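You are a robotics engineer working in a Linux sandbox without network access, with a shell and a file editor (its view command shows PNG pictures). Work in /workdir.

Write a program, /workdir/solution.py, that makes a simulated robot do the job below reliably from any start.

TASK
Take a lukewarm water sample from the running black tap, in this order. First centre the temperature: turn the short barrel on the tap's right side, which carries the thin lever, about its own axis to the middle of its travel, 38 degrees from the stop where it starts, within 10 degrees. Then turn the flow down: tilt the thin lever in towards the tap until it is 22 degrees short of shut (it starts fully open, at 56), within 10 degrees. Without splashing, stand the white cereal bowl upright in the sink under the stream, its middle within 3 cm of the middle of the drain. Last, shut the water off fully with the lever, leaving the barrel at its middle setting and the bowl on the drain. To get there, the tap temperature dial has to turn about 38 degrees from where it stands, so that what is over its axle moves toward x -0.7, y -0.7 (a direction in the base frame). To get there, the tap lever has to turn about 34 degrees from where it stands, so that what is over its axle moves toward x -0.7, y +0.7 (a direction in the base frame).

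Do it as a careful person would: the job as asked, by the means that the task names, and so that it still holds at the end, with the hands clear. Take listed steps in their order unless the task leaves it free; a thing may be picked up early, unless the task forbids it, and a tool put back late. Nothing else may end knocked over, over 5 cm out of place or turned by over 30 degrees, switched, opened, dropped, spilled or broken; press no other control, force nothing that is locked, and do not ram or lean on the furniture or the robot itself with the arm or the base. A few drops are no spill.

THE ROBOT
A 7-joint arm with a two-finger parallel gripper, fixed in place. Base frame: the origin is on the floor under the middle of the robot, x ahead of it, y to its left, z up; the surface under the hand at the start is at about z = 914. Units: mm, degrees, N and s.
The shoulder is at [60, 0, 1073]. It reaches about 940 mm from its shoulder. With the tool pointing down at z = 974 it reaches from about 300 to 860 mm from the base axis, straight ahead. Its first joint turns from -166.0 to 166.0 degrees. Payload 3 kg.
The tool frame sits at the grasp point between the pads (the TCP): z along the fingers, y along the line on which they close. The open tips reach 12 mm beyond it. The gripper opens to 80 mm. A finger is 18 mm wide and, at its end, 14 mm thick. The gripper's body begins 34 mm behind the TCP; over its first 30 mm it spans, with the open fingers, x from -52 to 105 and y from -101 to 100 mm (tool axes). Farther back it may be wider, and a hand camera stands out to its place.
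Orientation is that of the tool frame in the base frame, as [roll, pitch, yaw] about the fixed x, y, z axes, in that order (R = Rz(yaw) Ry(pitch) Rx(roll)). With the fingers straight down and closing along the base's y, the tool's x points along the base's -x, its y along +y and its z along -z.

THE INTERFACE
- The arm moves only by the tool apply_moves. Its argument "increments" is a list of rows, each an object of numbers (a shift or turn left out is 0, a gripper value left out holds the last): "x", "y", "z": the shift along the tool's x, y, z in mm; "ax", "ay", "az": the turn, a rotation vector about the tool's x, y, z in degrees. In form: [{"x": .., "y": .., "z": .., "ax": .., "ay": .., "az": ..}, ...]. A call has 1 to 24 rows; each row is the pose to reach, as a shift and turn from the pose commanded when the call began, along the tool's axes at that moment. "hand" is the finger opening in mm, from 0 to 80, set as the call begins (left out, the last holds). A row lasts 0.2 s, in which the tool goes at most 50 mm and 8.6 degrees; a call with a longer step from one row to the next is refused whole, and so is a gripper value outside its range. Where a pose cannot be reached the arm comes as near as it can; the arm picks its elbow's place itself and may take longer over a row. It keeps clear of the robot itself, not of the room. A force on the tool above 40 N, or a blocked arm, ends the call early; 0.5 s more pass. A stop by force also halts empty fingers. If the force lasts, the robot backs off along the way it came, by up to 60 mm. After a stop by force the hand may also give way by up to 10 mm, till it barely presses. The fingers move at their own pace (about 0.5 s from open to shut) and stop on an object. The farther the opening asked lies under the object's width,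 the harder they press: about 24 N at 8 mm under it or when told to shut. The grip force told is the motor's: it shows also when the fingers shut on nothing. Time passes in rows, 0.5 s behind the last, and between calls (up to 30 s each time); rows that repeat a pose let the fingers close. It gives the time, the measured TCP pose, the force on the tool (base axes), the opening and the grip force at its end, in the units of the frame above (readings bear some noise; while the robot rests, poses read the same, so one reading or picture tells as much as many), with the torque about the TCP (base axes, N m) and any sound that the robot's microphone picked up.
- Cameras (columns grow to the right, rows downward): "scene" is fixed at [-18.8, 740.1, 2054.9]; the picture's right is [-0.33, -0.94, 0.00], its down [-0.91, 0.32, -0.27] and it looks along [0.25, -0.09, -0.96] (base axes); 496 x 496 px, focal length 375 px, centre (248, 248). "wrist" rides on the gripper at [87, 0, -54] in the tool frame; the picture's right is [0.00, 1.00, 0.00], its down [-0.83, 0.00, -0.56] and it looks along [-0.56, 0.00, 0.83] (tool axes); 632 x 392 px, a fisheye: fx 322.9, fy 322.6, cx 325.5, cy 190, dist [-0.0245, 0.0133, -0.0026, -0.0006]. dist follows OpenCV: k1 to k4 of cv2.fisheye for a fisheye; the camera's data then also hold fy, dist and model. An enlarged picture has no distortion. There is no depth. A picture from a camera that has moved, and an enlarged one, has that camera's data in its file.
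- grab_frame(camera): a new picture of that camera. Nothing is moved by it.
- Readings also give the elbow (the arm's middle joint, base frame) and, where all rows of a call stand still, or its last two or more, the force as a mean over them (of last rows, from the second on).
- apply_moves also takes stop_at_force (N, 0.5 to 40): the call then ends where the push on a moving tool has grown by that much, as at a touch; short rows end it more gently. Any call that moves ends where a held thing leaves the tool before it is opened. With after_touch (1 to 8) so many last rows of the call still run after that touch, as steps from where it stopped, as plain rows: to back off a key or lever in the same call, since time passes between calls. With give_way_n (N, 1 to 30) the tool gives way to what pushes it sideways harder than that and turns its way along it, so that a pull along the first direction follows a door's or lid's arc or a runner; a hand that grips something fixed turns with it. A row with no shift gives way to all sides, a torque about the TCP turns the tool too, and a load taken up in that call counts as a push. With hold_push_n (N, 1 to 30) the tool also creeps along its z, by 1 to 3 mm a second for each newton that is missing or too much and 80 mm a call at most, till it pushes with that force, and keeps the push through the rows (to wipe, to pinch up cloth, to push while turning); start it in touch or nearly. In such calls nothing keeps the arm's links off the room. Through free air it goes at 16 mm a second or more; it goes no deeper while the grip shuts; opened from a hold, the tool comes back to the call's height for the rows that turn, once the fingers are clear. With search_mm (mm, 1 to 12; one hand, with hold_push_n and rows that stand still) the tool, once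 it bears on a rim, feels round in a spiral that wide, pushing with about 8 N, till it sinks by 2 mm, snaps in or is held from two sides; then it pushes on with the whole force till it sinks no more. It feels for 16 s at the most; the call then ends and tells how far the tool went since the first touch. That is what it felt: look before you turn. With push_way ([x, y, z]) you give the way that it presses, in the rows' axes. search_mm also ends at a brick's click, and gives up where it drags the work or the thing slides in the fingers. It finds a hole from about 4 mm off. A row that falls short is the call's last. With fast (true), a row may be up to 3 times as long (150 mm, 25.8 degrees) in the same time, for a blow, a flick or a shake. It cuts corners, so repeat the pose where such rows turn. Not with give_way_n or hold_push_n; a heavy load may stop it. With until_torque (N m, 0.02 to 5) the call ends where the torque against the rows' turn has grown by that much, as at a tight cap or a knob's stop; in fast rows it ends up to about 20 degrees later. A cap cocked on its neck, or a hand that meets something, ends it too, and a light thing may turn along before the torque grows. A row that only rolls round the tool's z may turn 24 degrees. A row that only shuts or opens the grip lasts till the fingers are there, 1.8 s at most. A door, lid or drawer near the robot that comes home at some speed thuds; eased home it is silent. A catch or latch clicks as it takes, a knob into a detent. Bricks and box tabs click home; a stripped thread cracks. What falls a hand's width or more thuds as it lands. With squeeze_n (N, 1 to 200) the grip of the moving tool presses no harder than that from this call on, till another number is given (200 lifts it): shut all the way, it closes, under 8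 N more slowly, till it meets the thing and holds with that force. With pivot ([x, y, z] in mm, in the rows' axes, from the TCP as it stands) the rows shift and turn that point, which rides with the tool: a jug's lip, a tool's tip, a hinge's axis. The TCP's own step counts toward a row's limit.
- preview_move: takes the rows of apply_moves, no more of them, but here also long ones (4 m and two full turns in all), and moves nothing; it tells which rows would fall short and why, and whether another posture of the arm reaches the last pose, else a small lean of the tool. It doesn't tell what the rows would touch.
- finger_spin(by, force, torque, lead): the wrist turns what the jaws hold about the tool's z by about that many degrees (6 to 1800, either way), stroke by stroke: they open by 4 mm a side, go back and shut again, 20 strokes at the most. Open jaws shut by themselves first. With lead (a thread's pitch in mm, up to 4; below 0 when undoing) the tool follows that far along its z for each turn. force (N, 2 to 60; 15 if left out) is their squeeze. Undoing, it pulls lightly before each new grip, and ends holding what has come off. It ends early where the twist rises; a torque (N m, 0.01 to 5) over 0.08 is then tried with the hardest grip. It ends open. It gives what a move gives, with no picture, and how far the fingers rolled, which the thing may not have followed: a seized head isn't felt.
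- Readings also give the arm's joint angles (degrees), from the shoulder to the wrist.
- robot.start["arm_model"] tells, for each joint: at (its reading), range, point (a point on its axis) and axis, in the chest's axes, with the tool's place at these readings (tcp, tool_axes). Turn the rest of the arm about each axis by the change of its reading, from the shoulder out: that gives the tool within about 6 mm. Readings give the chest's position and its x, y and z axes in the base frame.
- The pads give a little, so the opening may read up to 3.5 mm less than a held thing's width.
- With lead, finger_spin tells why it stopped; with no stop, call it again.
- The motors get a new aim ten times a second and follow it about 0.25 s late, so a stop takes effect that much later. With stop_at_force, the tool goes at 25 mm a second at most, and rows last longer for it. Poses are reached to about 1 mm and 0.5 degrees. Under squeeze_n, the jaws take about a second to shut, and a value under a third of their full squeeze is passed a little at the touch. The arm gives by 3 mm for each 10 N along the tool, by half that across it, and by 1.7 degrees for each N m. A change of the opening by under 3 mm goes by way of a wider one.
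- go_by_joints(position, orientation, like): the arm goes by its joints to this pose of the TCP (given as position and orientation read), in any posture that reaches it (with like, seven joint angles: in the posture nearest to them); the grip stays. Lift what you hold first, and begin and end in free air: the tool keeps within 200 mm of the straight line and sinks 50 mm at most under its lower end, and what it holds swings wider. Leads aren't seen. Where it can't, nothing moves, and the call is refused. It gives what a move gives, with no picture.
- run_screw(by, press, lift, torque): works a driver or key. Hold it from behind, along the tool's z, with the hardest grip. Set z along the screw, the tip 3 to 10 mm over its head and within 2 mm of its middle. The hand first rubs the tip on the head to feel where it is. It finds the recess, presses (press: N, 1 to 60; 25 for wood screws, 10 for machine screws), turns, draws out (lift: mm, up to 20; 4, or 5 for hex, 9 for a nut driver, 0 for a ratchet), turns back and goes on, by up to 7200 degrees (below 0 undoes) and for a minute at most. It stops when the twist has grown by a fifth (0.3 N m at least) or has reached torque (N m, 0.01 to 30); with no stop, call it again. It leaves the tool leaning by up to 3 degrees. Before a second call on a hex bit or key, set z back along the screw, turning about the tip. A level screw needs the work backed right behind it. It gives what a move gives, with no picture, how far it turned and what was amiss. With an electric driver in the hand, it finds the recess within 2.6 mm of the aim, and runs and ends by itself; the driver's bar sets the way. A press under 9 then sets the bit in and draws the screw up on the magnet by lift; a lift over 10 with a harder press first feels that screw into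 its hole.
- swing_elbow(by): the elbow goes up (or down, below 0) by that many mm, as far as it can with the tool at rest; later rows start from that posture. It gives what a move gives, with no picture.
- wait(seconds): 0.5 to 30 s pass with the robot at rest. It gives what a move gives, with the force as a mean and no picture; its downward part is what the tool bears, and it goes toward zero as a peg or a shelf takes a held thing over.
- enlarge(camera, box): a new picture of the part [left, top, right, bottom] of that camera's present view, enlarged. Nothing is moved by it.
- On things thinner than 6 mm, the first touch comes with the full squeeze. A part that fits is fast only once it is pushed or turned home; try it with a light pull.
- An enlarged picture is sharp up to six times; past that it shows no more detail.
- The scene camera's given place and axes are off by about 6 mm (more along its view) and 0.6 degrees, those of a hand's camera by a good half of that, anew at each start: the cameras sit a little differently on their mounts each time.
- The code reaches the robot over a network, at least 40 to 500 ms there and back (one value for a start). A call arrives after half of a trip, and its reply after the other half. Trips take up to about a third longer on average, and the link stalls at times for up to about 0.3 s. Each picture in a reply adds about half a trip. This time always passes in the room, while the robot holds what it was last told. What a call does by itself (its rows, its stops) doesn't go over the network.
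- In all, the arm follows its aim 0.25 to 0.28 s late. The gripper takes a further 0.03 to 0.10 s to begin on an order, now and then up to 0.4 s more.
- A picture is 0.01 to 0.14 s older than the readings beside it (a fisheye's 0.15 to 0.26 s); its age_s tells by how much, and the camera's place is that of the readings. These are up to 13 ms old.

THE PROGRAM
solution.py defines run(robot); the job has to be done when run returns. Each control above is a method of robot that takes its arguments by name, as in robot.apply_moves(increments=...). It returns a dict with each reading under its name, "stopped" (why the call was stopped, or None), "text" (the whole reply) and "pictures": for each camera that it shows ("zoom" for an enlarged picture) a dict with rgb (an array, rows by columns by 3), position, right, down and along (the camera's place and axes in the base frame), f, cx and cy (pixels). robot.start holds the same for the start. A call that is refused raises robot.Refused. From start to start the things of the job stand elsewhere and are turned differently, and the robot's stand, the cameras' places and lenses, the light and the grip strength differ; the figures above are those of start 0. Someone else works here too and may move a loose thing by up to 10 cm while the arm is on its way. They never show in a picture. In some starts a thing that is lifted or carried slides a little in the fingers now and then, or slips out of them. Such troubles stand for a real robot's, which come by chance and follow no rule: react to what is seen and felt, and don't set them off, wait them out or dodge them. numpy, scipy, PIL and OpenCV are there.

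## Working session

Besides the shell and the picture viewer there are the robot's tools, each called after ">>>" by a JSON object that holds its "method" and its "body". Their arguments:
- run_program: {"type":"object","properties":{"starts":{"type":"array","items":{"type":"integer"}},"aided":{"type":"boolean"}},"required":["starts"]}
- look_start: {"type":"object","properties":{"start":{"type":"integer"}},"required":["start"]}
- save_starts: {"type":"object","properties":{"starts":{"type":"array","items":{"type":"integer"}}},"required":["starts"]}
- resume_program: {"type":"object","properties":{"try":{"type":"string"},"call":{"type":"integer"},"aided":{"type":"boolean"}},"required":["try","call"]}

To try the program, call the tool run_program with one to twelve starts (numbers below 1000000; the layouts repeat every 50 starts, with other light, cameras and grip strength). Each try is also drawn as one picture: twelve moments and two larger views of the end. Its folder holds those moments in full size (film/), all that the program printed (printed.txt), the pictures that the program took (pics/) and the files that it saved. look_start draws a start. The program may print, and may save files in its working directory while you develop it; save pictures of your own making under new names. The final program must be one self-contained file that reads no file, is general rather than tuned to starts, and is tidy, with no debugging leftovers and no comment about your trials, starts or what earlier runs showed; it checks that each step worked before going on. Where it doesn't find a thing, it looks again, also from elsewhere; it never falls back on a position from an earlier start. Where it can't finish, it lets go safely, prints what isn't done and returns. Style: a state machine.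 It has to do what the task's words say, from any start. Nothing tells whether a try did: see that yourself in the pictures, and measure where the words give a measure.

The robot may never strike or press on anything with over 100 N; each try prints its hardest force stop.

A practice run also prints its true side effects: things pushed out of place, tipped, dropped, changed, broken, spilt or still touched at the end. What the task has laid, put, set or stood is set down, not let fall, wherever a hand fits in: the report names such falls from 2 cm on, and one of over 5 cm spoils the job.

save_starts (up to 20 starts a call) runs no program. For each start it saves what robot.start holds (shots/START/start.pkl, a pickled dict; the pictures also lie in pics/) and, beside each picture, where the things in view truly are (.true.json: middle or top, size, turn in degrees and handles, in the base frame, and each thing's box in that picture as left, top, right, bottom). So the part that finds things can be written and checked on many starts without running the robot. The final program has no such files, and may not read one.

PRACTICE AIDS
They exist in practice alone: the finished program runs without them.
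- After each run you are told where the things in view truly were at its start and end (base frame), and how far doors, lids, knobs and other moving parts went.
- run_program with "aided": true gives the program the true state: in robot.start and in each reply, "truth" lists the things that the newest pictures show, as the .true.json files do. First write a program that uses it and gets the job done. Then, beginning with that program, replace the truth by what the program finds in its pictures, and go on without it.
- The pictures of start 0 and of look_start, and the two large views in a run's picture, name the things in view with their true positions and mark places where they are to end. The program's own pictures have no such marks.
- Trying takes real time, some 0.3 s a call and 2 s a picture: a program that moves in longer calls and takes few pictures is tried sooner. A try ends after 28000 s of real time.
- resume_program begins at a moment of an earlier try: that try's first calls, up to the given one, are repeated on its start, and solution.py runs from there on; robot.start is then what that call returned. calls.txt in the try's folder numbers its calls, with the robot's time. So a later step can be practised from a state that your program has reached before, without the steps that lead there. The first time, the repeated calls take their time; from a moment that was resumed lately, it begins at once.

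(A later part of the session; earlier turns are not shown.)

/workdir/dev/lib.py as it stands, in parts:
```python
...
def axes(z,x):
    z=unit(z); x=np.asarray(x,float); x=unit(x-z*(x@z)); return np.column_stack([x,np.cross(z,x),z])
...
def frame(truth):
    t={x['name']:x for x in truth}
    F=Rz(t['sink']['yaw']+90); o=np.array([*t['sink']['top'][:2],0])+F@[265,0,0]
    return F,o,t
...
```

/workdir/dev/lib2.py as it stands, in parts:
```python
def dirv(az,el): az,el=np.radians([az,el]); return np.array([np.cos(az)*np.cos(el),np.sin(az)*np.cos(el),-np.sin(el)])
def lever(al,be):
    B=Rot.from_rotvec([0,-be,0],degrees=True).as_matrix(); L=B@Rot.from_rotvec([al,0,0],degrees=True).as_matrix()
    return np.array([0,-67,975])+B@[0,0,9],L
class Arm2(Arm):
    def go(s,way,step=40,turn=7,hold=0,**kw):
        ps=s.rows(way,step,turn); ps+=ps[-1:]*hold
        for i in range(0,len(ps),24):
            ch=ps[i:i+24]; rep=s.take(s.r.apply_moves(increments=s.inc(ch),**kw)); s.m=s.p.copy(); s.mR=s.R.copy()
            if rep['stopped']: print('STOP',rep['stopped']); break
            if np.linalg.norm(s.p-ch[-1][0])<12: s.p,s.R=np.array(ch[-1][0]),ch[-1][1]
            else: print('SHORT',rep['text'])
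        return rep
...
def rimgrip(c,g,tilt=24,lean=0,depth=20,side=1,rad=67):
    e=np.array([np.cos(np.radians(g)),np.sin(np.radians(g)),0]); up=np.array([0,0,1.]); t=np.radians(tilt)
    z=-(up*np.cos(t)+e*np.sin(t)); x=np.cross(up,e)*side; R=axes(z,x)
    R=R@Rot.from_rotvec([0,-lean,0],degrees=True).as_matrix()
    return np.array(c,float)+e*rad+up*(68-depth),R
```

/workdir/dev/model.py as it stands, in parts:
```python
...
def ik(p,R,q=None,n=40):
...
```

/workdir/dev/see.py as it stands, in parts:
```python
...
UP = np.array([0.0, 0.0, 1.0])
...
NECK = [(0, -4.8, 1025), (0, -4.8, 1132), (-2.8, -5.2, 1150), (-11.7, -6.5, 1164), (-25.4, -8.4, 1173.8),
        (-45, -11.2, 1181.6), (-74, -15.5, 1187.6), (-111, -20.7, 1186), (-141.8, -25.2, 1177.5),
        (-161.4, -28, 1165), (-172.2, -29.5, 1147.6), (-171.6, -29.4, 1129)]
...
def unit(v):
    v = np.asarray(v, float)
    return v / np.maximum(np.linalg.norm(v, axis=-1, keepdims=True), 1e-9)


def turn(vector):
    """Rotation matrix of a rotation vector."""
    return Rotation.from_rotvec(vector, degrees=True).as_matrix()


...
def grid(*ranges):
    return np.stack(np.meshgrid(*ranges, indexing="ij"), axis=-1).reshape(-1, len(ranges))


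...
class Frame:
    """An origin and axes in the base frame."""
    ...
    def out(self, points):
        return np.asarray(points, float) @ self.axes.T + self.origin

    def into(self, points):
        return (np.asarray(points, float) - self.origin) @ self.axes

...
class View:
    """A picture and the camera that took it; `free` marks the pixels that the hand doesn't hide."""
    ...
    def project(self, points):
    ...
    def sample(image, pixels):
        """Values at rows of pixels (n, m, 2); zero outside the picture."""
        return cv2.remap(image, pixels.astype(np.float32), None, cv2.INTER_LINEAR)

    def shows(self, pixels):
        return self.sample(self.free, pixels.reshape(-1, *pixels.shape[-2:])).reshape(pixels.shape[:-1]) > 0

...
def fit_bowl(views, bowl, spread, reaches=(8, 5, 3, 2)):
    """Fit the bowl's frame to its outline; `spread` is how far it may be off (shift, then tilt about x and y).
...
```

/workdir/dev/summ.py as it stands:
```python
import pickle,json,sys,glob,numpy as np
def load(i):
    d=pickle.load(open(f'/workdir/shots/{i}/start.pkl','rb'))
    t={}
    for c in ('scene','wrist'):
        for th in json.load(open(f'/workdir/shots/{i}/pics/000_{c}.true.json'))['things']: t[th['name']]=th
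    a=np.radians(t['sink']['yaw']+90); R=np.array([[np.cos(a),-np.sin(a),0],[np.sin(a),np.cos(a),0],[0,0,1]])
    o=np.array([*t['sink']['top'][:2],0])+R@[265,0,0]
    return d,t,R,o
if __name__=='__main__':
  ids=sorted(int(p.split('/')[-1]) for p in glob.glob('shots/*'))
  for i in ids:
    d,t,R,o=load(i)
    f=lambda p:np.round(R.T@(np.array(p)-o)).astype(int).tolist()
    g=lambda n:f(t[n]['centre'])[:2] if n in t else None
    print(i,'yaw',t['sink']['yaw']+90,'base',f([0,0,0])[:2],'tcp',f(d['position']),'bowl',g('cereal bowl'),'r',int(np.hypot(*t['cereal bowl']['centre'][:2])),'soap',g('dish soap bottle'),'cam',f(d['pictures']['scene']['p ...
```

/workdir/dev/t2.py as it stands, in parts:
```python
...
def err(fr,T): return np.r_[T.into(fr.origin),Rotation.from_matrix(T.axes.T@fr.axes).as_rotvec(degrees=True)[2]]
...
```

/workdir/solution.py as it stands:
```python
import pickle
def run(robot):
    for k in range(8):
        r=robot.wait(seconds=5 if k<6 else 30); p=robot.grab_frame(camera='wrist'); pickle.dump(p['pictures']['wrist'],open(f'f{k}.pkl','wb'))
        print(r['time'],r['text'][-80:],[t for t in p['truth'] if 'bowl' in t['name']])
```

View /workdir/dev/a.jpg

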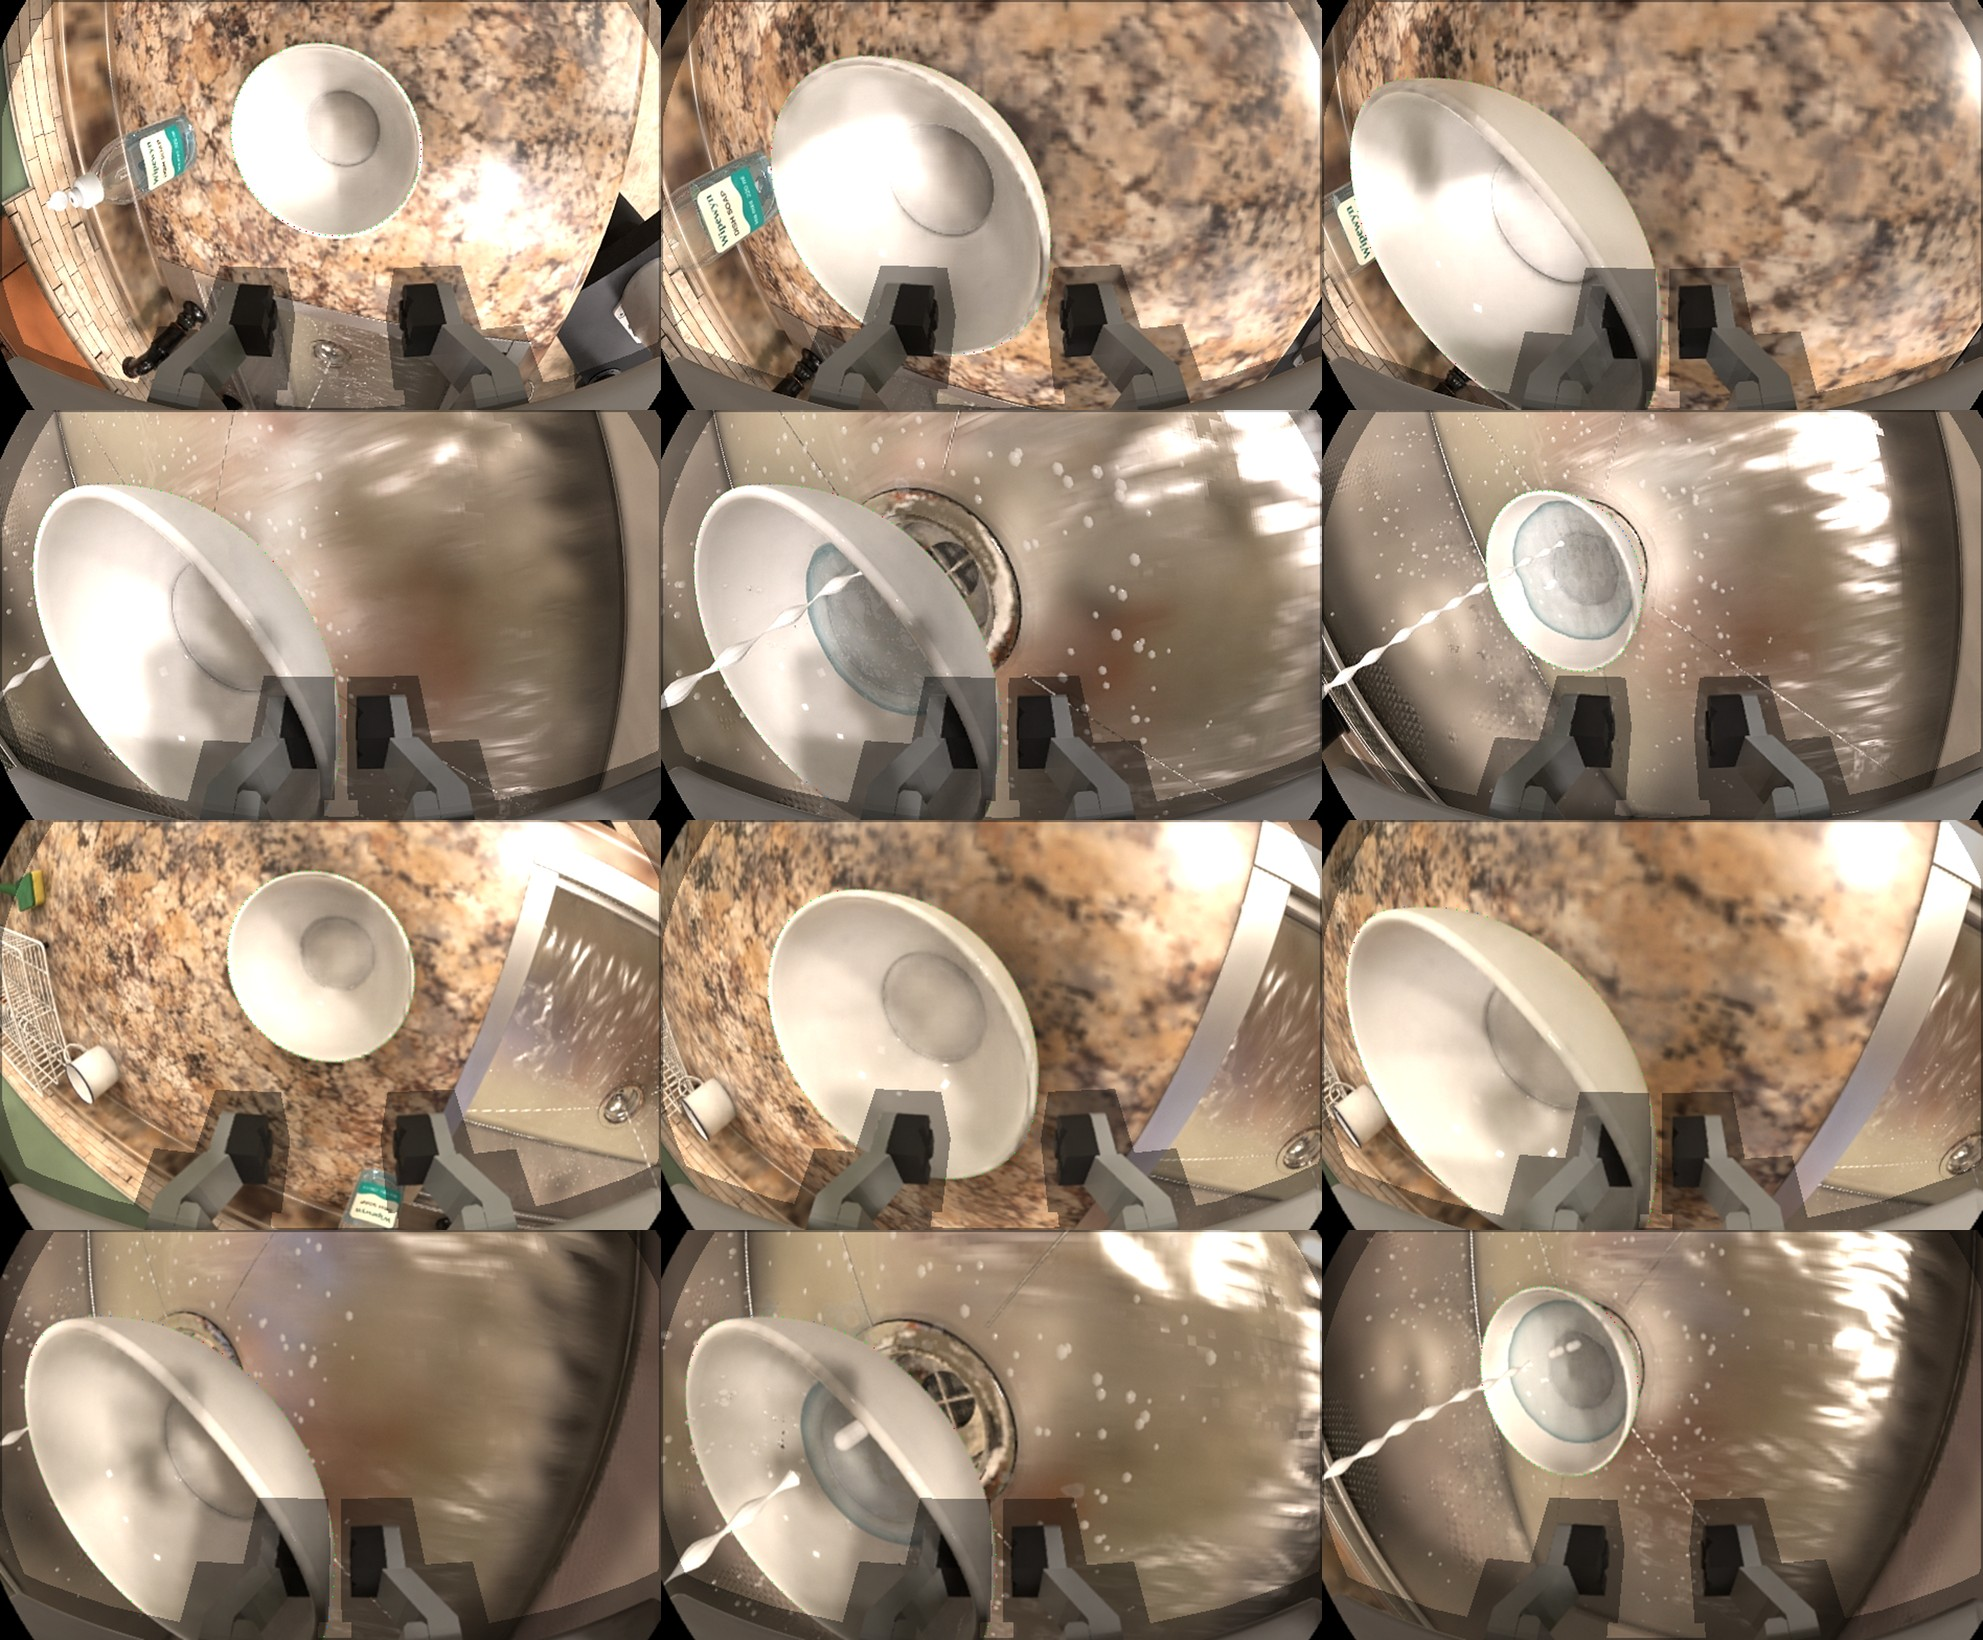

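```bash
cd /workdir; python3 - <<'E'
import json
J=json.load(open('dev/cal.json'))
open('dev/e10.py','w').write('MOUNT={6:%s,4:%s}\n'%([round(x,2) for x in J['m']['6'][:6]],[round(x,2) for x in J['m']['4'][:6]])+'''
def run(robot):
    np.set_printoptions(precision=1,suppress=True)
    a=Arm2(robot); F,o,t=frame(robot.start['truth']); base=F.T@(-o); m=np.array(MOUNT[6 if base[1]>-400 else 4])
    W=lambda p,R:(o+F@np.array(p,float),F@R); S=Frame(o,F)
    def see(guess,tag):
        r=robot.grab_frame(camera='wrist'); v=View(r['pictures']['wrist'],Frame(a.m,a.mR),a.last['opening'],m); b=[x for x in r['truth'] if x['name']=='cereal bowl'][0]
        fr,sh=fit_bowl([v],guess,[15,15,15,15,15],(30,20,12,8,5,3,2))
        print('  ',tag,'true',S.into(b['centre']),b['tilt'],'seen',S.into(fr.out(34*UP)),(fr.axes[:,2]@F)[:2]*57,round(sh,2)); return fr
    d=dirv(30,48); DN=(0,0,-1)
    def grip(al,be,back=0):
        A,L=lever(al,be); l=L[:,2]
        y=unit(np.cross(lever(56,be)[1][:,2],d)); R=np.column_stack([np.cross(y,d),y,d])
        if R[1,0]>0: R=R*[-1,-1,1]
        return W(A+49*l-back*d,R)
    HUB=W((-300,-260,1150),axes(dirv(25,60),DN))
    az=np.degrees(np.arctan2(-base[1],-165-base[0])); gs=np.clip(132+az,156,180)
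    def G(B,g,back=0):
        p,R=rimgrip((0,0,0),g,18,-8,17,1,68.5); return B.out(p-back*R[:,2]),B.axes@R
    at=lambda *c:Frame(S.out(c),F)
    a.go([HUB,grip(56,0,120),grip(56,0,45)],hand=30); a.go([grip(56,0)],step=15); a.go([grip(56,0)],hand=0,squeeze_n=15,hold=4)
    a.go([grip(56,b) for b in np.linspace(6,38,6)]+[grip(x,38) for x in np.linspace(50,-8,10)]); a.go([grip(-6,38)],hand=30,hold=2); a.go([grip(-6,38,120),HUB])
    c=S.into(t['cereal bowl']['centre']); near=np.hypot(*(c-base)[:2]); g=180 if near>480 else 140 if near>420 else 100
    a.go([G(at(*c[:2],1080),g),G(at(*c[:2],914),g,35)],hand=40); a.go([G(at(*c[:2],914),g)],step=15); a.go([(a.p,a.R)],hand=0,squeeze_n=200,hold=3)
    a.go([G(at(*c[:2],950),g),G(at(-320,c[1],950),g),G(at(-300,-250,955),gs),G(at(-270,-100,850),gs),G(at(-200,0,740),gs),G(at(-165,0,715),gs)],step=30,hold=2)
    B=at(-165,0,715)
    for du,dv in ((2,-6),(0,6),(6,0),(-6,0),(0,-11),(10,0),(-10,0),(0,10)):
        B=see(B,'held'); T=Frame(a.m,a.mR); hp,hR=B.into(T.origin),B.axes.T@T.axes
        def H(z):
            X=at(-165+du,dv,z); return X.out(hp),X.axes@hR
        a.go([H(704)],step=10); a.go([H(676)],step=4,stop_at_force=4); z=685+(a.p-H(685)[0])[2]
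        print((du,dv),'touch z',round(z,1),'F',np.array(a.last['contact_force'])@F,'op',a.last['opening'])
        a.go([(a.p,a.R)],hand=36,hold=2); a.go([(a.p-45*a.R[:,2],a.R)],hold=2)
        B=see(at(-165+du,dv,686),'   free')
        a.go([G(B,gs,30)]); a.go([G(B,gs)],step=15); a.go([(a.p,a.R)],hand=0,hold=3)
        a.go([(a.p+[0,0,25],a.R),G(at(-165,0,715),gs)],step=15,hold=2); B=at(-165,0,715)
    a.go([G(at(-165,0,686),gs)],step=6); a.go([(a.p,a.R)],hand=36,hold=2); a.go([(a.p-45*a.R[:,2],a.R)],hold=2)
''')
E
cat dev/lib.py dev/lib2.py dev/see.py dev/e10.py > solution.py
```

```text
(no output)
```

>>> {"method": "run_program", "body": {"starts": [6,4], "aided": true}}

```text
start 6: the program ran to its end; ended at 140 s after 95 calls; force stops 0; side effects: none; picture: runs/016_start6/film.png
truly, at the start (base frame, mm): tap temperature dial middle [402.0, 807.0, 975.0], turned to 0.0 degrees (shut 0.0, open 75.0); tap lever middle [424.0, 785.0, 1003.0], turned to 56.0 degrees (shut 0.0, open 56.0); cereal bowl middle [625.0, 207.0, 948.0], turned 45.0 degrees; sink top [169.0, 665.0, 695.0], turned -45.0 degrees; sprayer trigger middle [565.0, 610.0, 1032.0], slid to -0.0 (shut 0.0, open 5.0); side sprayer middle [586.0, 641.0, 999.0], turned -45.0 degrees; flip lid middle [755.0, 374.0, 1085.0], turned to 112.0 degrees (shut 0.0, open 125.0); dish soap bottle middle [744.0, 362.0, 992.0], turned -45.0 degrees
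truly, at the end (base frame, mm): tap temperature dial middle [402.0, 807.0, 975.0], turned to 37.9 degrees (shut 0.0, open 75.0); tap lever middle [386.0, 786.0, 1009.0], turned to 0.7 degrees (shut 0.0, open 56.0); cereal bowl middle [242.0, 734.0, 719.0], turned 11.0 degrees; sink top [169.0, 665.0, 695.0], turned -45.0 degrees; foam soap bottle middle [201.0, 1018.0, 992.0], turned -45.0 degrees; soap pump middle [198.0, 1020.0, 1092.0], slid to -0.0 (shut 0.0, open 14.0)
truly, parts that move: tap temperature dial turns from 0 (shut) to 75 (open) degrees: 0 at the start, 0 to 37.9 on the way, 37.9 at the end; tap lever turns from 0 (shut) to 56 (open) degrees: 56 at the start, 0.7 to 56 on the way, 0.7 at the end; sprayer trigger slides from 0 (shut) to 5 (open) mm: -0 at the start, -0 to -0 on the way, -0 at the end; flip lid turns from 0 (shut) to 125 (open) degrees: 112 at the start, 112 to 112 on the way, 112 at the end; soap pump slides from 0 (shut) to 14 (open) mm: -0 at the start, -0 to -0 on the way, -0 at the end; sash window slides from 0 (shut) to 380 (open) mm: -0 at the start, -0 to -0 on the way, -0 at the end
on the tool changed by as much as was asked; the commanded pose now lies on the row's line, as far along as the tool got
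(0, 6) touch z 695.5 F [-0.8  1.  -2.6] op 11.7
      free true [-165.3    6.4  721. ] 16 seen [-167.8    6.2  725.4] [  0.9 -14.6] 0.66
   held true [-163.2   -0.   744. ] 1 seen [-162.6   -2.   744.6] [-0.3 -0.2] 0.77
STOP stopped in row 5: the force on the tool changed by as much as was asked; the commanded pose now lies on the row's line, as far along as the tool got
(6, 0) touch z 694.6 F [ 0.   0.3 -2. ] op 11.6
      free true [-161.1    4.9  721. ] 15 seen [-160.7    0.3  718.3] [ -3.4 -15. ] 0.53
   held true [-168.1   -2.1  745. ] 9 seen [-167.3   -4.8  744.5] [8.6 1.6] 0.8
STOP stopped in row 5: the force on the tool changed by as much as was asked; the commanded pose now lies on the row's line, as far along as the tool got
(-6, 0) touch z 693.6 F [-0.1 -0.8 -3.5] op 12.2
      free true [-187.2    2.8  725. ] 22 seen [-181.4   -3.4  718.9] [16.3  4.8] 0.52
   held true [-171.7    2.8  750. ] 11 seen [-171.9   -0.   751.1] [ 9.9 -4.8] 0.77
STOP stopped in row 6: the force on the tool changed by as much as was asked; the commanded pose now lies on the row's line, as far along as the tool got
(0, -11) touch z 690.1 F [ 1.1  2.5 -2.1] op 6.2
      free true [-163.9   -3.5  719. ] 3 seen [-168.6  -11.2  717.6] [-1.7  1.2] 0.44
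   held true [-168.8    2.8  737. ] 18 seen [-164.2   -2.   730.9] [  5.6 -11.1] 0.41
STOP stopped in row 6: the force on the tool changed by as much as was asked; the commanded pose now lies on the row's line, as far along as the tool got
(10, 0) touch z 689.8 F [ 0.1  0.6 -3.1] op 11.9
      free true [-162.5    4.9  721. ] 15 seen [-167.4    5.7  726.8] [  1.  -12.7] 0.55
   held true [-161.8   -1.4  745. ] 3 seen [-161.8   -4.1  745.7] [-2.6 -1.7] 0.75
STOP stopped in row 4: the force on the tool changed by as much as was asked; the commanded pose now lies on the row's line, as far along as the tool got
(-10, 0) touch z 695.9 F [-0.4  0.8 -2.7] op 11.1
      free true [-178.7   -2.8  722. ] 24 seen [-183.3    1.3  731. ] [15.1 -1.2] 0.44
   held true [-163.2   -5.7  746. ] 2 seen [-163.1   -7.7  747.7] [0.  2.1] 0.82
STOP stopped in row 4: the force on the tool changed by as much as was asked; the commanded pose now lies on the row's line, as far along as the tool got
(0, 10) touch z 696.0 F [-0.9  0.1 -2.7] op 10.3
      free true [-163.2   11.3  721. ] 21 seen [-163.8    8.4  721.9] [ -0.4 -21.8] 0.58

start 4: the program ran to its end; ended at 128 s after 94 calls; force stops 1, the hardest at 40 N; side effects: none; picture: runs/016_start4/film.png
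truly, at the start (base frame, mm): tap temperature dial middle [948.0, -120.0, 975.0], turned to 0.0 degrees (shut 0.0, open 75.0); tap lever middle [926.0, -141.0, 1003.0], turned to 56.0 degrees (shut 0.0, open 56.0); cereal bowl middle [342.0, -218.0, 948.0], turned 53.0 degrees; sink top [806.0, 113.0, 695.0], turned -135.0 degrees; flip lid middle [636.0, -352.0, 1085.0], turned to 112.0 degrees (shut 0.0, open 125.0); sprayer trigger middle [751.0, -283.0, 1032.0], slid to -0.0 (shut 0.0, open 5.0); dish soap bottle middle [624.0, -340.0, 992.0], turned -135.0 degrees; side sprayer middle [782.0, -303.0, 999.0], turned -135.0 degrees; arrow card middle [564.0, -476.0, 1402.0], turned 135.0 degrees; vase middle [648.0, -454.0, 1442.0], turned -139.0 degrees
truly, at the end (base frame, mm): tap temperature dial middle [948.0, -120.0, 975.0], turned to 37.3 degrees (shut 0.0, open 75.0); tap lever middle [928.0, -103.0, 1009.0], turned to 0.1 degrees (shut 0.0, open 56.0); cereal bowl middle [877.0, 39.0, 719.0], turned 125.0 degrees; sink top [806.0, 113.0, 695.0], turned -135.0 degrees; foam soap bottle middle [1159.0, 82.0, 992.0], turned -135.0 degrees
truly, parts that move: tap temperature dial turns from 0 (shut) to 75 (open) degrees: 0 at the start, 0 to 37.3 on the way, 37.3 at the end; tap lever turns from 0 (shut) to 56 (open) degrees: 56 at the start, 0.1 to 56 on the way, 0.1 at the end; flip lid turns from 0 (shut) to 125 (open) degrees: 112 at the start, 112 to 112 on the way, 112 at the end; sprayer trigger slides from 0 (shut) to 5 (open) mm: -0 at the start, -0 to -0 on the way, -0 at the end; soap pump slides from 0 (shut) to 14 (open) mm: -0 at the start, -0 to -0 on the way, -0 at the end; sash window slides from 0 (shut) to 380 (open) mm: -0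 at the start, -0 to -0 on the way, -0 at the end
9] 0.92
   held true [-162.5   -0.7  748. ] 0 seen [-161.2   -0.9  749. ] [-0.9 -0. ] 0.8
STOP stopped in row 4: the force on the tool changed by as much as was asked; the commanded pose now lies on the row's line, as far along as the tool got
(-6, 0) touch z 695.9 F [-0.9 -0.1 -1.8] op 10.1
      free true [-185.8   -0.   724. ] 24 seen [-173.4   -4.   715.6] [8.2 6.4] 0.5
   held true [-173.8    2.1  748. ] 13 seen [-173.5    2.6  750. ] [12.1 -4.6] 0.82
STOP stopped in row 3: the arm was blocked; the commanded pose is now the measured one
STOP stopped in row 3: the arm was blocked; the commanded pose is now the measured one
(0, -11) touch z 700.6 F [ 0.5 -0.2 -3. ] op 5.2
STOP stopped in row 2: the arm was blocked; the commanded pose is now the measured one
      free true [-164.6  -11.3  721. ] 17 seen [-155.9  -17.   709.6] [-12.5  18.5] 0.32
STOP stopped in row 2: the arm was blocked (forearm on something outside); the commanded pose is now the measured one
STOP stopped in row 3: the force on the tool passed its limit at 40 N (the readings are from after the stop); the commanded pose is now the measured one
STOP stopped in row 1: the arm was blocked (forearm on something outside); the commanded pose is now the measured one
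   held true [-173.8   -3.5  747. ] 15 seen [-174.2   -3.5  748.9] [14.4  1.1] 0.82
STOP stopped in row 4: the arm was blocked; the commanded pose is now the measured one
(10, 0) touch z 697.3 F [-0.7 -0.3 -4.3] op 5.8
STOP stopped in row 2: the arm was blocked (hand on something outside); the commanded pose is now the measured one
      free true [-164.6   -1.4  719. ] 4 seen [-164.6   -0.8  721.5] [ 3.8 -1.4] 0.79
   held true [-162.5   -2.1  748. ] 1 seen [-161.6   -1.4  749.3] [-0.7 -0.7] 0.77
STOP stopped in row 4: the force on the tool changed by as much as was asked; the commanded pose now lies on the row's line, as far along as the tool got
(-10, 0) touch z 695.8 F [-1.2  0.5 -1.5] op 10.2
      free true [-188.6   -0.   726. ] 24 seen [-181.3   -3.6  723.6] [13.5  6.3] 0.61
   held true [-167.4    2.8  750. ] 9 seen [-167.3    3.1  751.2] [ 6.4 -6.1] 0.88
STOP stopped in row 3: the arm was blocked (forearm on something outside); the commanded pose is now the measured one
STOP stopped in row 4: the arm was blocked (forearm on something outside); the commanded pose is now the measured one
(0, 10) touch z 702.5 F [-0.8  0.4 -3.3] op 10.3
      free true [-163.9    6.4  721. ] 15 seen [-163.1    6.8  723.7] [  0.4 -15. ] 0.83
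```

```bash
cd /workdir; cat runs/016_start*/printed.txt | grep -v STOP
```

```text
   held true [-164.6    1.4  748. ] 5 seen [-163.     1.5  749.5] [-0.7 -5. ] 0.87
(2, -6) touch z 688.1 F [-1.   2.4 -1.6] op 11.2
      free true [-163.2   -2.8  719. ] 3 seen [-163.2   -2.4  720.9] [1.7 3.2] 0.94
   held true [-163.2   -4.2  749. ] 1 seen [-162.2   -3.2  750.1] [-1.2 -0.3] 0.82
(0, 6) touch z 691.0 F [ 0.2 -2.1 -2.3] op 11.0
      free true [-164.6   -0.   719. ] 4 seen [-164.    -0.   720.7] [ 2.7 -2.4] 0.94
   held true [-163.2   -2.8  750. ] 1 seen [-161.8   -2.3  751.1] [-1.5 -0.4] 0.79
(6, 0) touch z 686.8 F [-1.7  0.6 -2.8] op 10.2
      free true [-162.5   -0.7  719. ] 3 seen [-162.    -0.6  720.8] [-2.3 -1.9] 0.92
   held true [-162.5   -0.7  748. ] 0 seen [-161.2   -0.9  749. ] [-0.9 -0. ] 0.8
(-6, 0) touch z 695.9 F [-0.9 -0.1 -1.8] op 10.1
      free true [-185.8   -0.   724. ] 24 seen [-173.4   -4.   715.6] [8.2 6.4] 0.5
   held true [-173.8    2.1  748. ] 13 seen [-173.5    2.6  750. ] [12.1 -4.6] 0.82
(0, -11) touch z 700.6 F [ 0.5 -0.2 -3. ] op 5.2
      free true [-164.6  -11.3  721. ] 17 seen [-155.9  -17.   709.6] [-12.5  18.5] 0.32
   held true [-173.8   -3.5  747. ] 15 seen [-174.2   -3.5  748.9] [14.4  1.1] 0.82
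(10, 0) touch z 697.3 F [-0.7 -0.3 -4.3] op 5.8
      free true [-164.6   -1.4  719. ] 4 seen [-164.6   -0.8  721.5] [ 3.8 -1.4] 0.79
   held true [-162.5   -2.1  748. ] 1 seen [-161.6   -1.4  749.3] [-0.7 -0.7] 0.77
(-10, 0) touch z 695.8 F [-1.2  0.5 -1.5] op 10.2
      free true [-188.6   -0.   726. ] 24 seen [-181.3   -3.6  723.6] [13.5  6.3] 0.61
   held true [-167.4    2.8  750. ] 9 seen [-167.3    3.1  751.2] [ 6.4 -6.1] 0.88
(0, 10) touch z 702.5 F [-0.8  0.4 -3.3] op 10.3
      free true [-163.9    6.4  721. ] 15 seen [-163.1    6.8  723.7] [  0.4 -15. ] 0.83
   held true [-163.9   -0.7  746. ] 2 seen [-163.8   -3.3  746.8] [1.8 0.3] 0.77
(2, -6) touch z 685.9 F [ 0.7 -0.3 -2.2] op 11.7
      free true [-163.2   -2.8  719. ] 2 seen [-170.    -4.6  721.5] [-0.6  2.4] 0.51
   held true [-161.1   -0.7  748. ] 2 seen [-160.7   -3.1  748.8] [-1.3 -1.8] 0.82
(0, 6) touch z 695.5 F [-0.8  1.  -2.6] op 11.7
      free true [-165.3    6.4  721. ] 16 seen [-167.8    6.2  725.4] [  0.9 -14.6] 0.66
   held true [-163.2   -0.   744. ] 1 seen [-162.6   -2.   744.6] [-0.3 -0.2] 0.77
(6, 0) touch z 694.6 F [ 0.   0.3 -2. ] op 11.6
      free true [-161.1    4.9  721. ] 15 seen [-160.7    0.3  718.3] [ -3.4 -15. ] 0.53
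   held true [-168.1   -2.1  745. ] 9 seen [-167.3   -4.8  744.5] [8.6 1.6] 0.8
(-6, 0) touch z 693.6 F [-0.1 -0.8 -3.5] op 12.2
      free true [-187.2    2.8  725. ] 22 seen [-181.4   -3.4  718.9] [16.3  4.8] 0.52
   held true [-171.7    2.8  750. ] 11 seen [-171.9   -0.   751.1] [ 9.9 -4.8] 0.77
(0, -11) touch z 690.1 F [ 1.1  2.5 -2.1] op 6.2
      free true [-163.9   -3.5  719. ] 3 seen [-168.6  -11.2  717.6] [-1.7  1.2] 0.44
   held true [-168.8    2.8  737. ] 18 seen [-164.2   -2.   730.9] [  5.6 -11.1] 0.41
(10, 0) touch z 689.8 F [ 0.1  0.6 -3.1] op 11.9
      free true [-162.5    4.9  721. ] 15 seen [-167.4    5.7  726.8] [  1.  -12.7] 0.55
   held true [-161.8   -1.4  745. ] 3 seen [-161.8   -4.1  745.7] [-2.6 -1.7] 0.75
(-10, 0) touch z 695.9 F [-0.4  0.8 -2.7] op 11.1
      free true [-178.7   -2.8  722. ] 24 seen [-183.3    1.3  731. ] [15.1 -1.2] 0.44
   held true [-163.2   -5.7  746. ] 2 seen [-163.1   -7.7  747.7] [0.  2.1] 0.82
(0, 10) touch z 696.0 F [-0.9  0.1 -2.7] op 10.3
      free true [-163.2   11.3  721. ] 21 seen [-163.8    8.4  721.9] [ -0.4 -21.8] 0.58
```

```bash
cd /workdir/dev; cat > opt7.py <<'E'
from model import *
import warnings; warnings.simplefilter('ignore')
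exec(open('lib2.py').read())
print('rho  '+' '.join('%14d'%g for g in range(60,241,20)))
for rho in (200,240,280,320,360,400,440,480,560,660,760):
    o=[]
    for g in range(60,241,20):
        p,R=rimgrip((60+rho,0,914),g,18,-8,17,1,68.5); w=p-210*R[:,2]
        q=None
        for gg in np.linspace(90,g,4): q,e=ik(*rimgrip((60+rho,0,914),gg,18,-8,17,1,68.5),q,n=25)
        o.append('%3d:%3d/%3d%s%3d'%(np.hypot(w[0]-60,w[1]),q[3],q[5],'!' if e>2 else ' ',abs(q[4])))
    print(rho,' '.join(o))
E
python3 opt7.py; cd ..; cat >> dev/see.py <<'E'


class Plan:
    """A view laid out on level planes, over a grid of places in a frame."""

    def __init__(self, view, frame, us, vs):
        self.view, self.frame, self.cell = view, frame, us[1] - us[0]
        self.places = grid(us, vs, [0.0]).reshape(len(us), len(vs), 3)

    def at(self, image, height):
        """The image on the plane at this height, and where the view shows that plane."""
        pixels = self.view.project(self.frame.out(self.places + UP * height))
        return self.view.sample(image, pixels), self.view.shows(pixels)

    def shifted(self, layer, offset):
        """For each place, the layer's value at this offset from it."""
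        du, dv = np.asarray(offset[:2]) / self.cell
        return cv2.warpAffine(layer, np.float32([[1, 0, -dv], [0, 1, -du]]), layer.shape[::-1])


SPRAYER = [(8, -313, z) for z in (930, 970, 1010, 1050)]


def find_sink(view):
    """Rough sink frame from the tap and the sprayer, thin dark shapes within reach, and its score."""
    span = np.arange(-1300, 1301, 8.0)
    plan = Plan(view, Frame(np.zeros(3), np.eye(3)), span, span)
    spine = [(0, -5, 940), (0, -5, 990), (0, -40, 975), (0, -65, 975), (0, -5, 1080), *NECK[::2], *NECK[5:8:2], *SPRAYER]
    layers = []
    for *place, height in spine:
        grey, shown = plan.at(view.grey, height)
        grey = cv2.blur(grey, (2, 2)) + 8
        around = cv2.morphologyEx(cv2.medianBlur(grey, 3), cv2.MORPH_CLOSE, np.ones((11, 11)))
        thin = np.clip(np.log(cv2.blur(around, (3, 3)) / grey) - 0.3, 0, 0.6) / 0.6
        layers.append((thin * shown * (grey < 0.6 * np.median(view.grey) + 8)).astype(np.float32))
    best = 0.0, None
    for yaw in range(0, 360, 3):
        axes = turn(UP * yaw)
        depth, side = np.moveaxis(plan.places @ axes[:, :2], -1, 0)
        score = sum(plan.shifted(layer, axes @ point) for layer, point in zip(layers, spine)) / len(spine)
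        score *= (depth > 600) & (np.hypot(depth, side) < 1250)
        if score.max() > best[0]:
            best = score.max(), Frame(plan.places.reshape(-1, 3)[score.argmax()], axes)
    return best[1], best[0]
E
cat > dev/t6.py <<'E'
from t2 import *
from summ import load
for s in range(36):
    d,t,F,o=load(s); t0=time.time(); fr,sc=find_sink(View(d['pictures']['scene'])); t1=time.time()-t0
    fw,sw=find_sink(View(d['pictures']['wrist'],Frame(d['position'],Rotation.from_euler('xyz',d['orientation'],degrees=True).as_matrix())))
    print(s,err(fr,Frame(o,F)).round(),'%.2f %.2fs'%(sc,t1),'| wrist',err(fw,Frame(o,F)).round() if fw else None,'%.2f'%sw)
E
python3 dev/t6.py
```

```text
rho              60             80            100            120            140            160            180            200            220            240
200 308:167/ 68   5 281:171/ 68   9 246:174/ 71! 12 205:174/ 79! 15 159:174/ 97! 22 112:174/101! 24  73:174/ 98! 20  67:174/ 94!  5 101:174/ 94! 26 147:174/ 89! 19
240 346:160/ 65   6 317:165/ 64  10 280:172/ 64  14 237:174/ 66! 16 190:174/ 78! 19 144:174/ 89! 23 111:174/ 85! 13 106:174/ 81!  8 135:174/ 80! 18 179:174/ 77!  3
280 385:154/ 64   7 354:159/ 62  12 316:166/ 60  16 271:174/ 58! 18 224:174/ 60! 19 180:174/ 78! 21 150:174/ 75! 15 146:174/ 72!  1 171:174/ 70!  0 213:174/ 51!  5
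320 423:147/ 63   8 392:153/ 61  13 352:160/ 57  17 307:168/ 53  20 260:174/ 49! 21 217:174/ 50! 19 189:174/ 66! 16 186:174/ 64! 10 209:174/ 44!  2 249:174/ 36!  8
360 462:140/ 64   8 430:146/ 60  14 390:154/ 56  19 344:162/ 50  22 297:170/ 43  23 255:174/ 37! 21 229:174/ 33! 14 225:174/ 30!  5 247:174/ 27!  6 286:173/ 30  15
400 501:133/ 65   8 468:139/ 61  14 427:147/ 55  20 381:156/ 49  24 334:164/ 40  26 294:171/ 31  23 268:174/ 23! 15 265:174/ 19!  4 286:173/ 20   9 324:167/ 27  20
440 541:125/ 66   9 507:132/ 62  14 465:140/ 56  20 419:149/ 48  25 372:157/ 39  28 333:165/ 29  26 308:169/ 20  17 305:170/ 16   3 325:167/ 18  12 362:160/ 26  24
480 580:117/ 68   8 546:124/ 63  14 504:133/ 57  20 457:142/ 49  26 411:151/ 39  29 372:158/ 28  29 348:162/ 19  20 345:163/ 15   2 364:160/ 18  16 401:153/ 26  27
560 659: 97/ 75   8 624:107/ 68  14 581:117/ 60  19 534:127/ 51  25 489:136/ 40  29 451:143/ 30  30 428:148/ 20  22 425:149/ 15   2 443:145/ 19  19 478:138/ 28  28
660 758: 63/ 88   7 722: 79/ 78  12 679: 93/ 67  17 632:106/ 56  22 587:116/ 44  25 550:124/ 33  26 528:129/ 24  19 525:130/ 20   2 543:126/ 24  14 577:119/ 32  22
760 857: 15/106!  2 821: 22/100!  5 777: 55/ 81  15 730: 77/ 65  18 685: 92/ 51  20 649:102/ 40  20 627:107/ 31  13 625:108/ 28   2 642:103/ 31   9 675: 95/ 40  15
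0 [-6. -3.  0.  0.] 0.63 0.79s | wrist [-527. -953.    0.  -60.] 0.16
1 [-13.   4.   0.  -3.] 0.78 0.79s | wrist [-13. -19.   0.  -3.] 0.51
2 [ 3. -6.  0. -3.] 0.86 0.76s | wrist [-85. -14.   0.  15.] 0.34
3 [7. 8. 0. 0.] 0.65 0.85s | wrist [-209. -128.    0.   51.] 0.26
4 [14.  1.  0. -0.] 0.79 0.90s | wrist [-25. -16.   0.   3.] 0.42
5 [17. 10.  0.  0.] 0.86 0.95s | wrist [-47.  -6.   0.   6.] 0.29
6 [ 11. -11.   0.   3.] 0.80 0.89s | wrist [ 135. -283.    0.  -42.] 0.23
7 [-19.  -6.   0.   0.] 0.81 0.86s | wrist [-259. -134.    0.   54.] 0.25
8 [9. 4. 0. 3.] 0.73 0.83s | wrist [-255. -180.    0.   63.] 0.29
9 [23.  0.  0. -6.] 0.91 0.90s | wrist [-145.    8.    0.   72.] 0.29
10 [ 282. -748.    0.  -42.] 0.64 1.56s | wrist [-34. -13.   0. -27.] 0.24
11 [ 249. -766.    0.  -60.] 0.71 1.13s | wrist [-23.   2.   0.   3.] 0.34
12 [-7. 10.  0.  0.] 0.81 1.06s | wrist [-23.   2.   0.   3.] 0.47
13 [-3.  6.  0. -0.] 0.75 1.02s | wrist [-25.  -5.   0.  93.] 0.21
14 [ 3.  5.  0. -3.] 0.88 0.78s | wrist [-8.  5.  0. -3.] 0.41
15 [ 3. -6.  0. -6.] 0.67 0.94s | wrist [-125. -142.    0.   45.] 0.49
16 [-53. -30.   0.  -3.] 0.53 0.97s | wrist [-29. -30.   0.  12.] 0.31
17 [11. 14.  0.  3.] 0.68 0.90s | wrist [  96. -569.    0.  -57.] 0.16
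18 [-21. -14.   0.  21.] 0.61 0.82s | wrist [ 19. -22.   0.  -6.] 0.39
19 [25. 22.  0.  0.] 0.69 0.97s | wrist [-39. -18.   0.   9.] 0.27
20 [241.  22.   0.   6.] 0.53 0.90s | wrist [-15. -18.   0.   0.] 0.29
21 [-15.   4.   0.   0.] 0.69 1.05s | wrist [-7. 12.  0. -6.] 0.43
22 [15.  8.  0. -3.] 0.68 1.19s | wrist [ -1. -24.   0.  -6.] 0.51
23 [7. 0. 0. 0.] 0.77 0.84s | wrist [-25.   0.   0.   6.] 0.35
24 [27. -6.  0. -6.] 0.86 0.84s | wrist [-245. -142.    0.   54.] 0.32
25 [16. -6.  0.  0.] 0.69 0.98s | wrist [101. -45.   0. -33.] 0.24
26 [ 271. -712.    0.  -39.] 0.66 1.03s | wrist [-33. -24.   0.  39.] 0.82
27 [ 5.  8.  0. -3.] 0.87 0.85s | wrist [  62. -308.    0.   57.] 0.27
28 [ 1. -4.  0.  3.] 0.82 0.90s | wrist [ 57.  -4.   0. -12.] 0.41
29 [ 342. -837.    0.  -57.] 0.69 1.01s | wrist [-54. -11.   0.  -6.] 0.22
30 [11. -6.  0.  0.] 0.79 0.99s | wrist [-21.   2.   0.   6.] 0.46
31 [-7.  2.  0.  3.] 0.79 1.16s | wrist [-871.   82.    0.   75.] 0.35
32 [-47.   6.   0.   6.] 0.52 1.06s | wrist [-31.   6.   0.   3.] 0.63
33 [-13.   6.   0.  -0.] 0.84 1.27s | wrist [  26. -305.    0.   66.] 0.27
34 [-6.  8.  0. -0.] 0.70 1.07s | wrist [ -18. -297.    0.   54.] 0.32
35 [25. -4.  0. -6.] 0.68 1.17s | wrist [17.  4.  0.  0.] 0.30
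```

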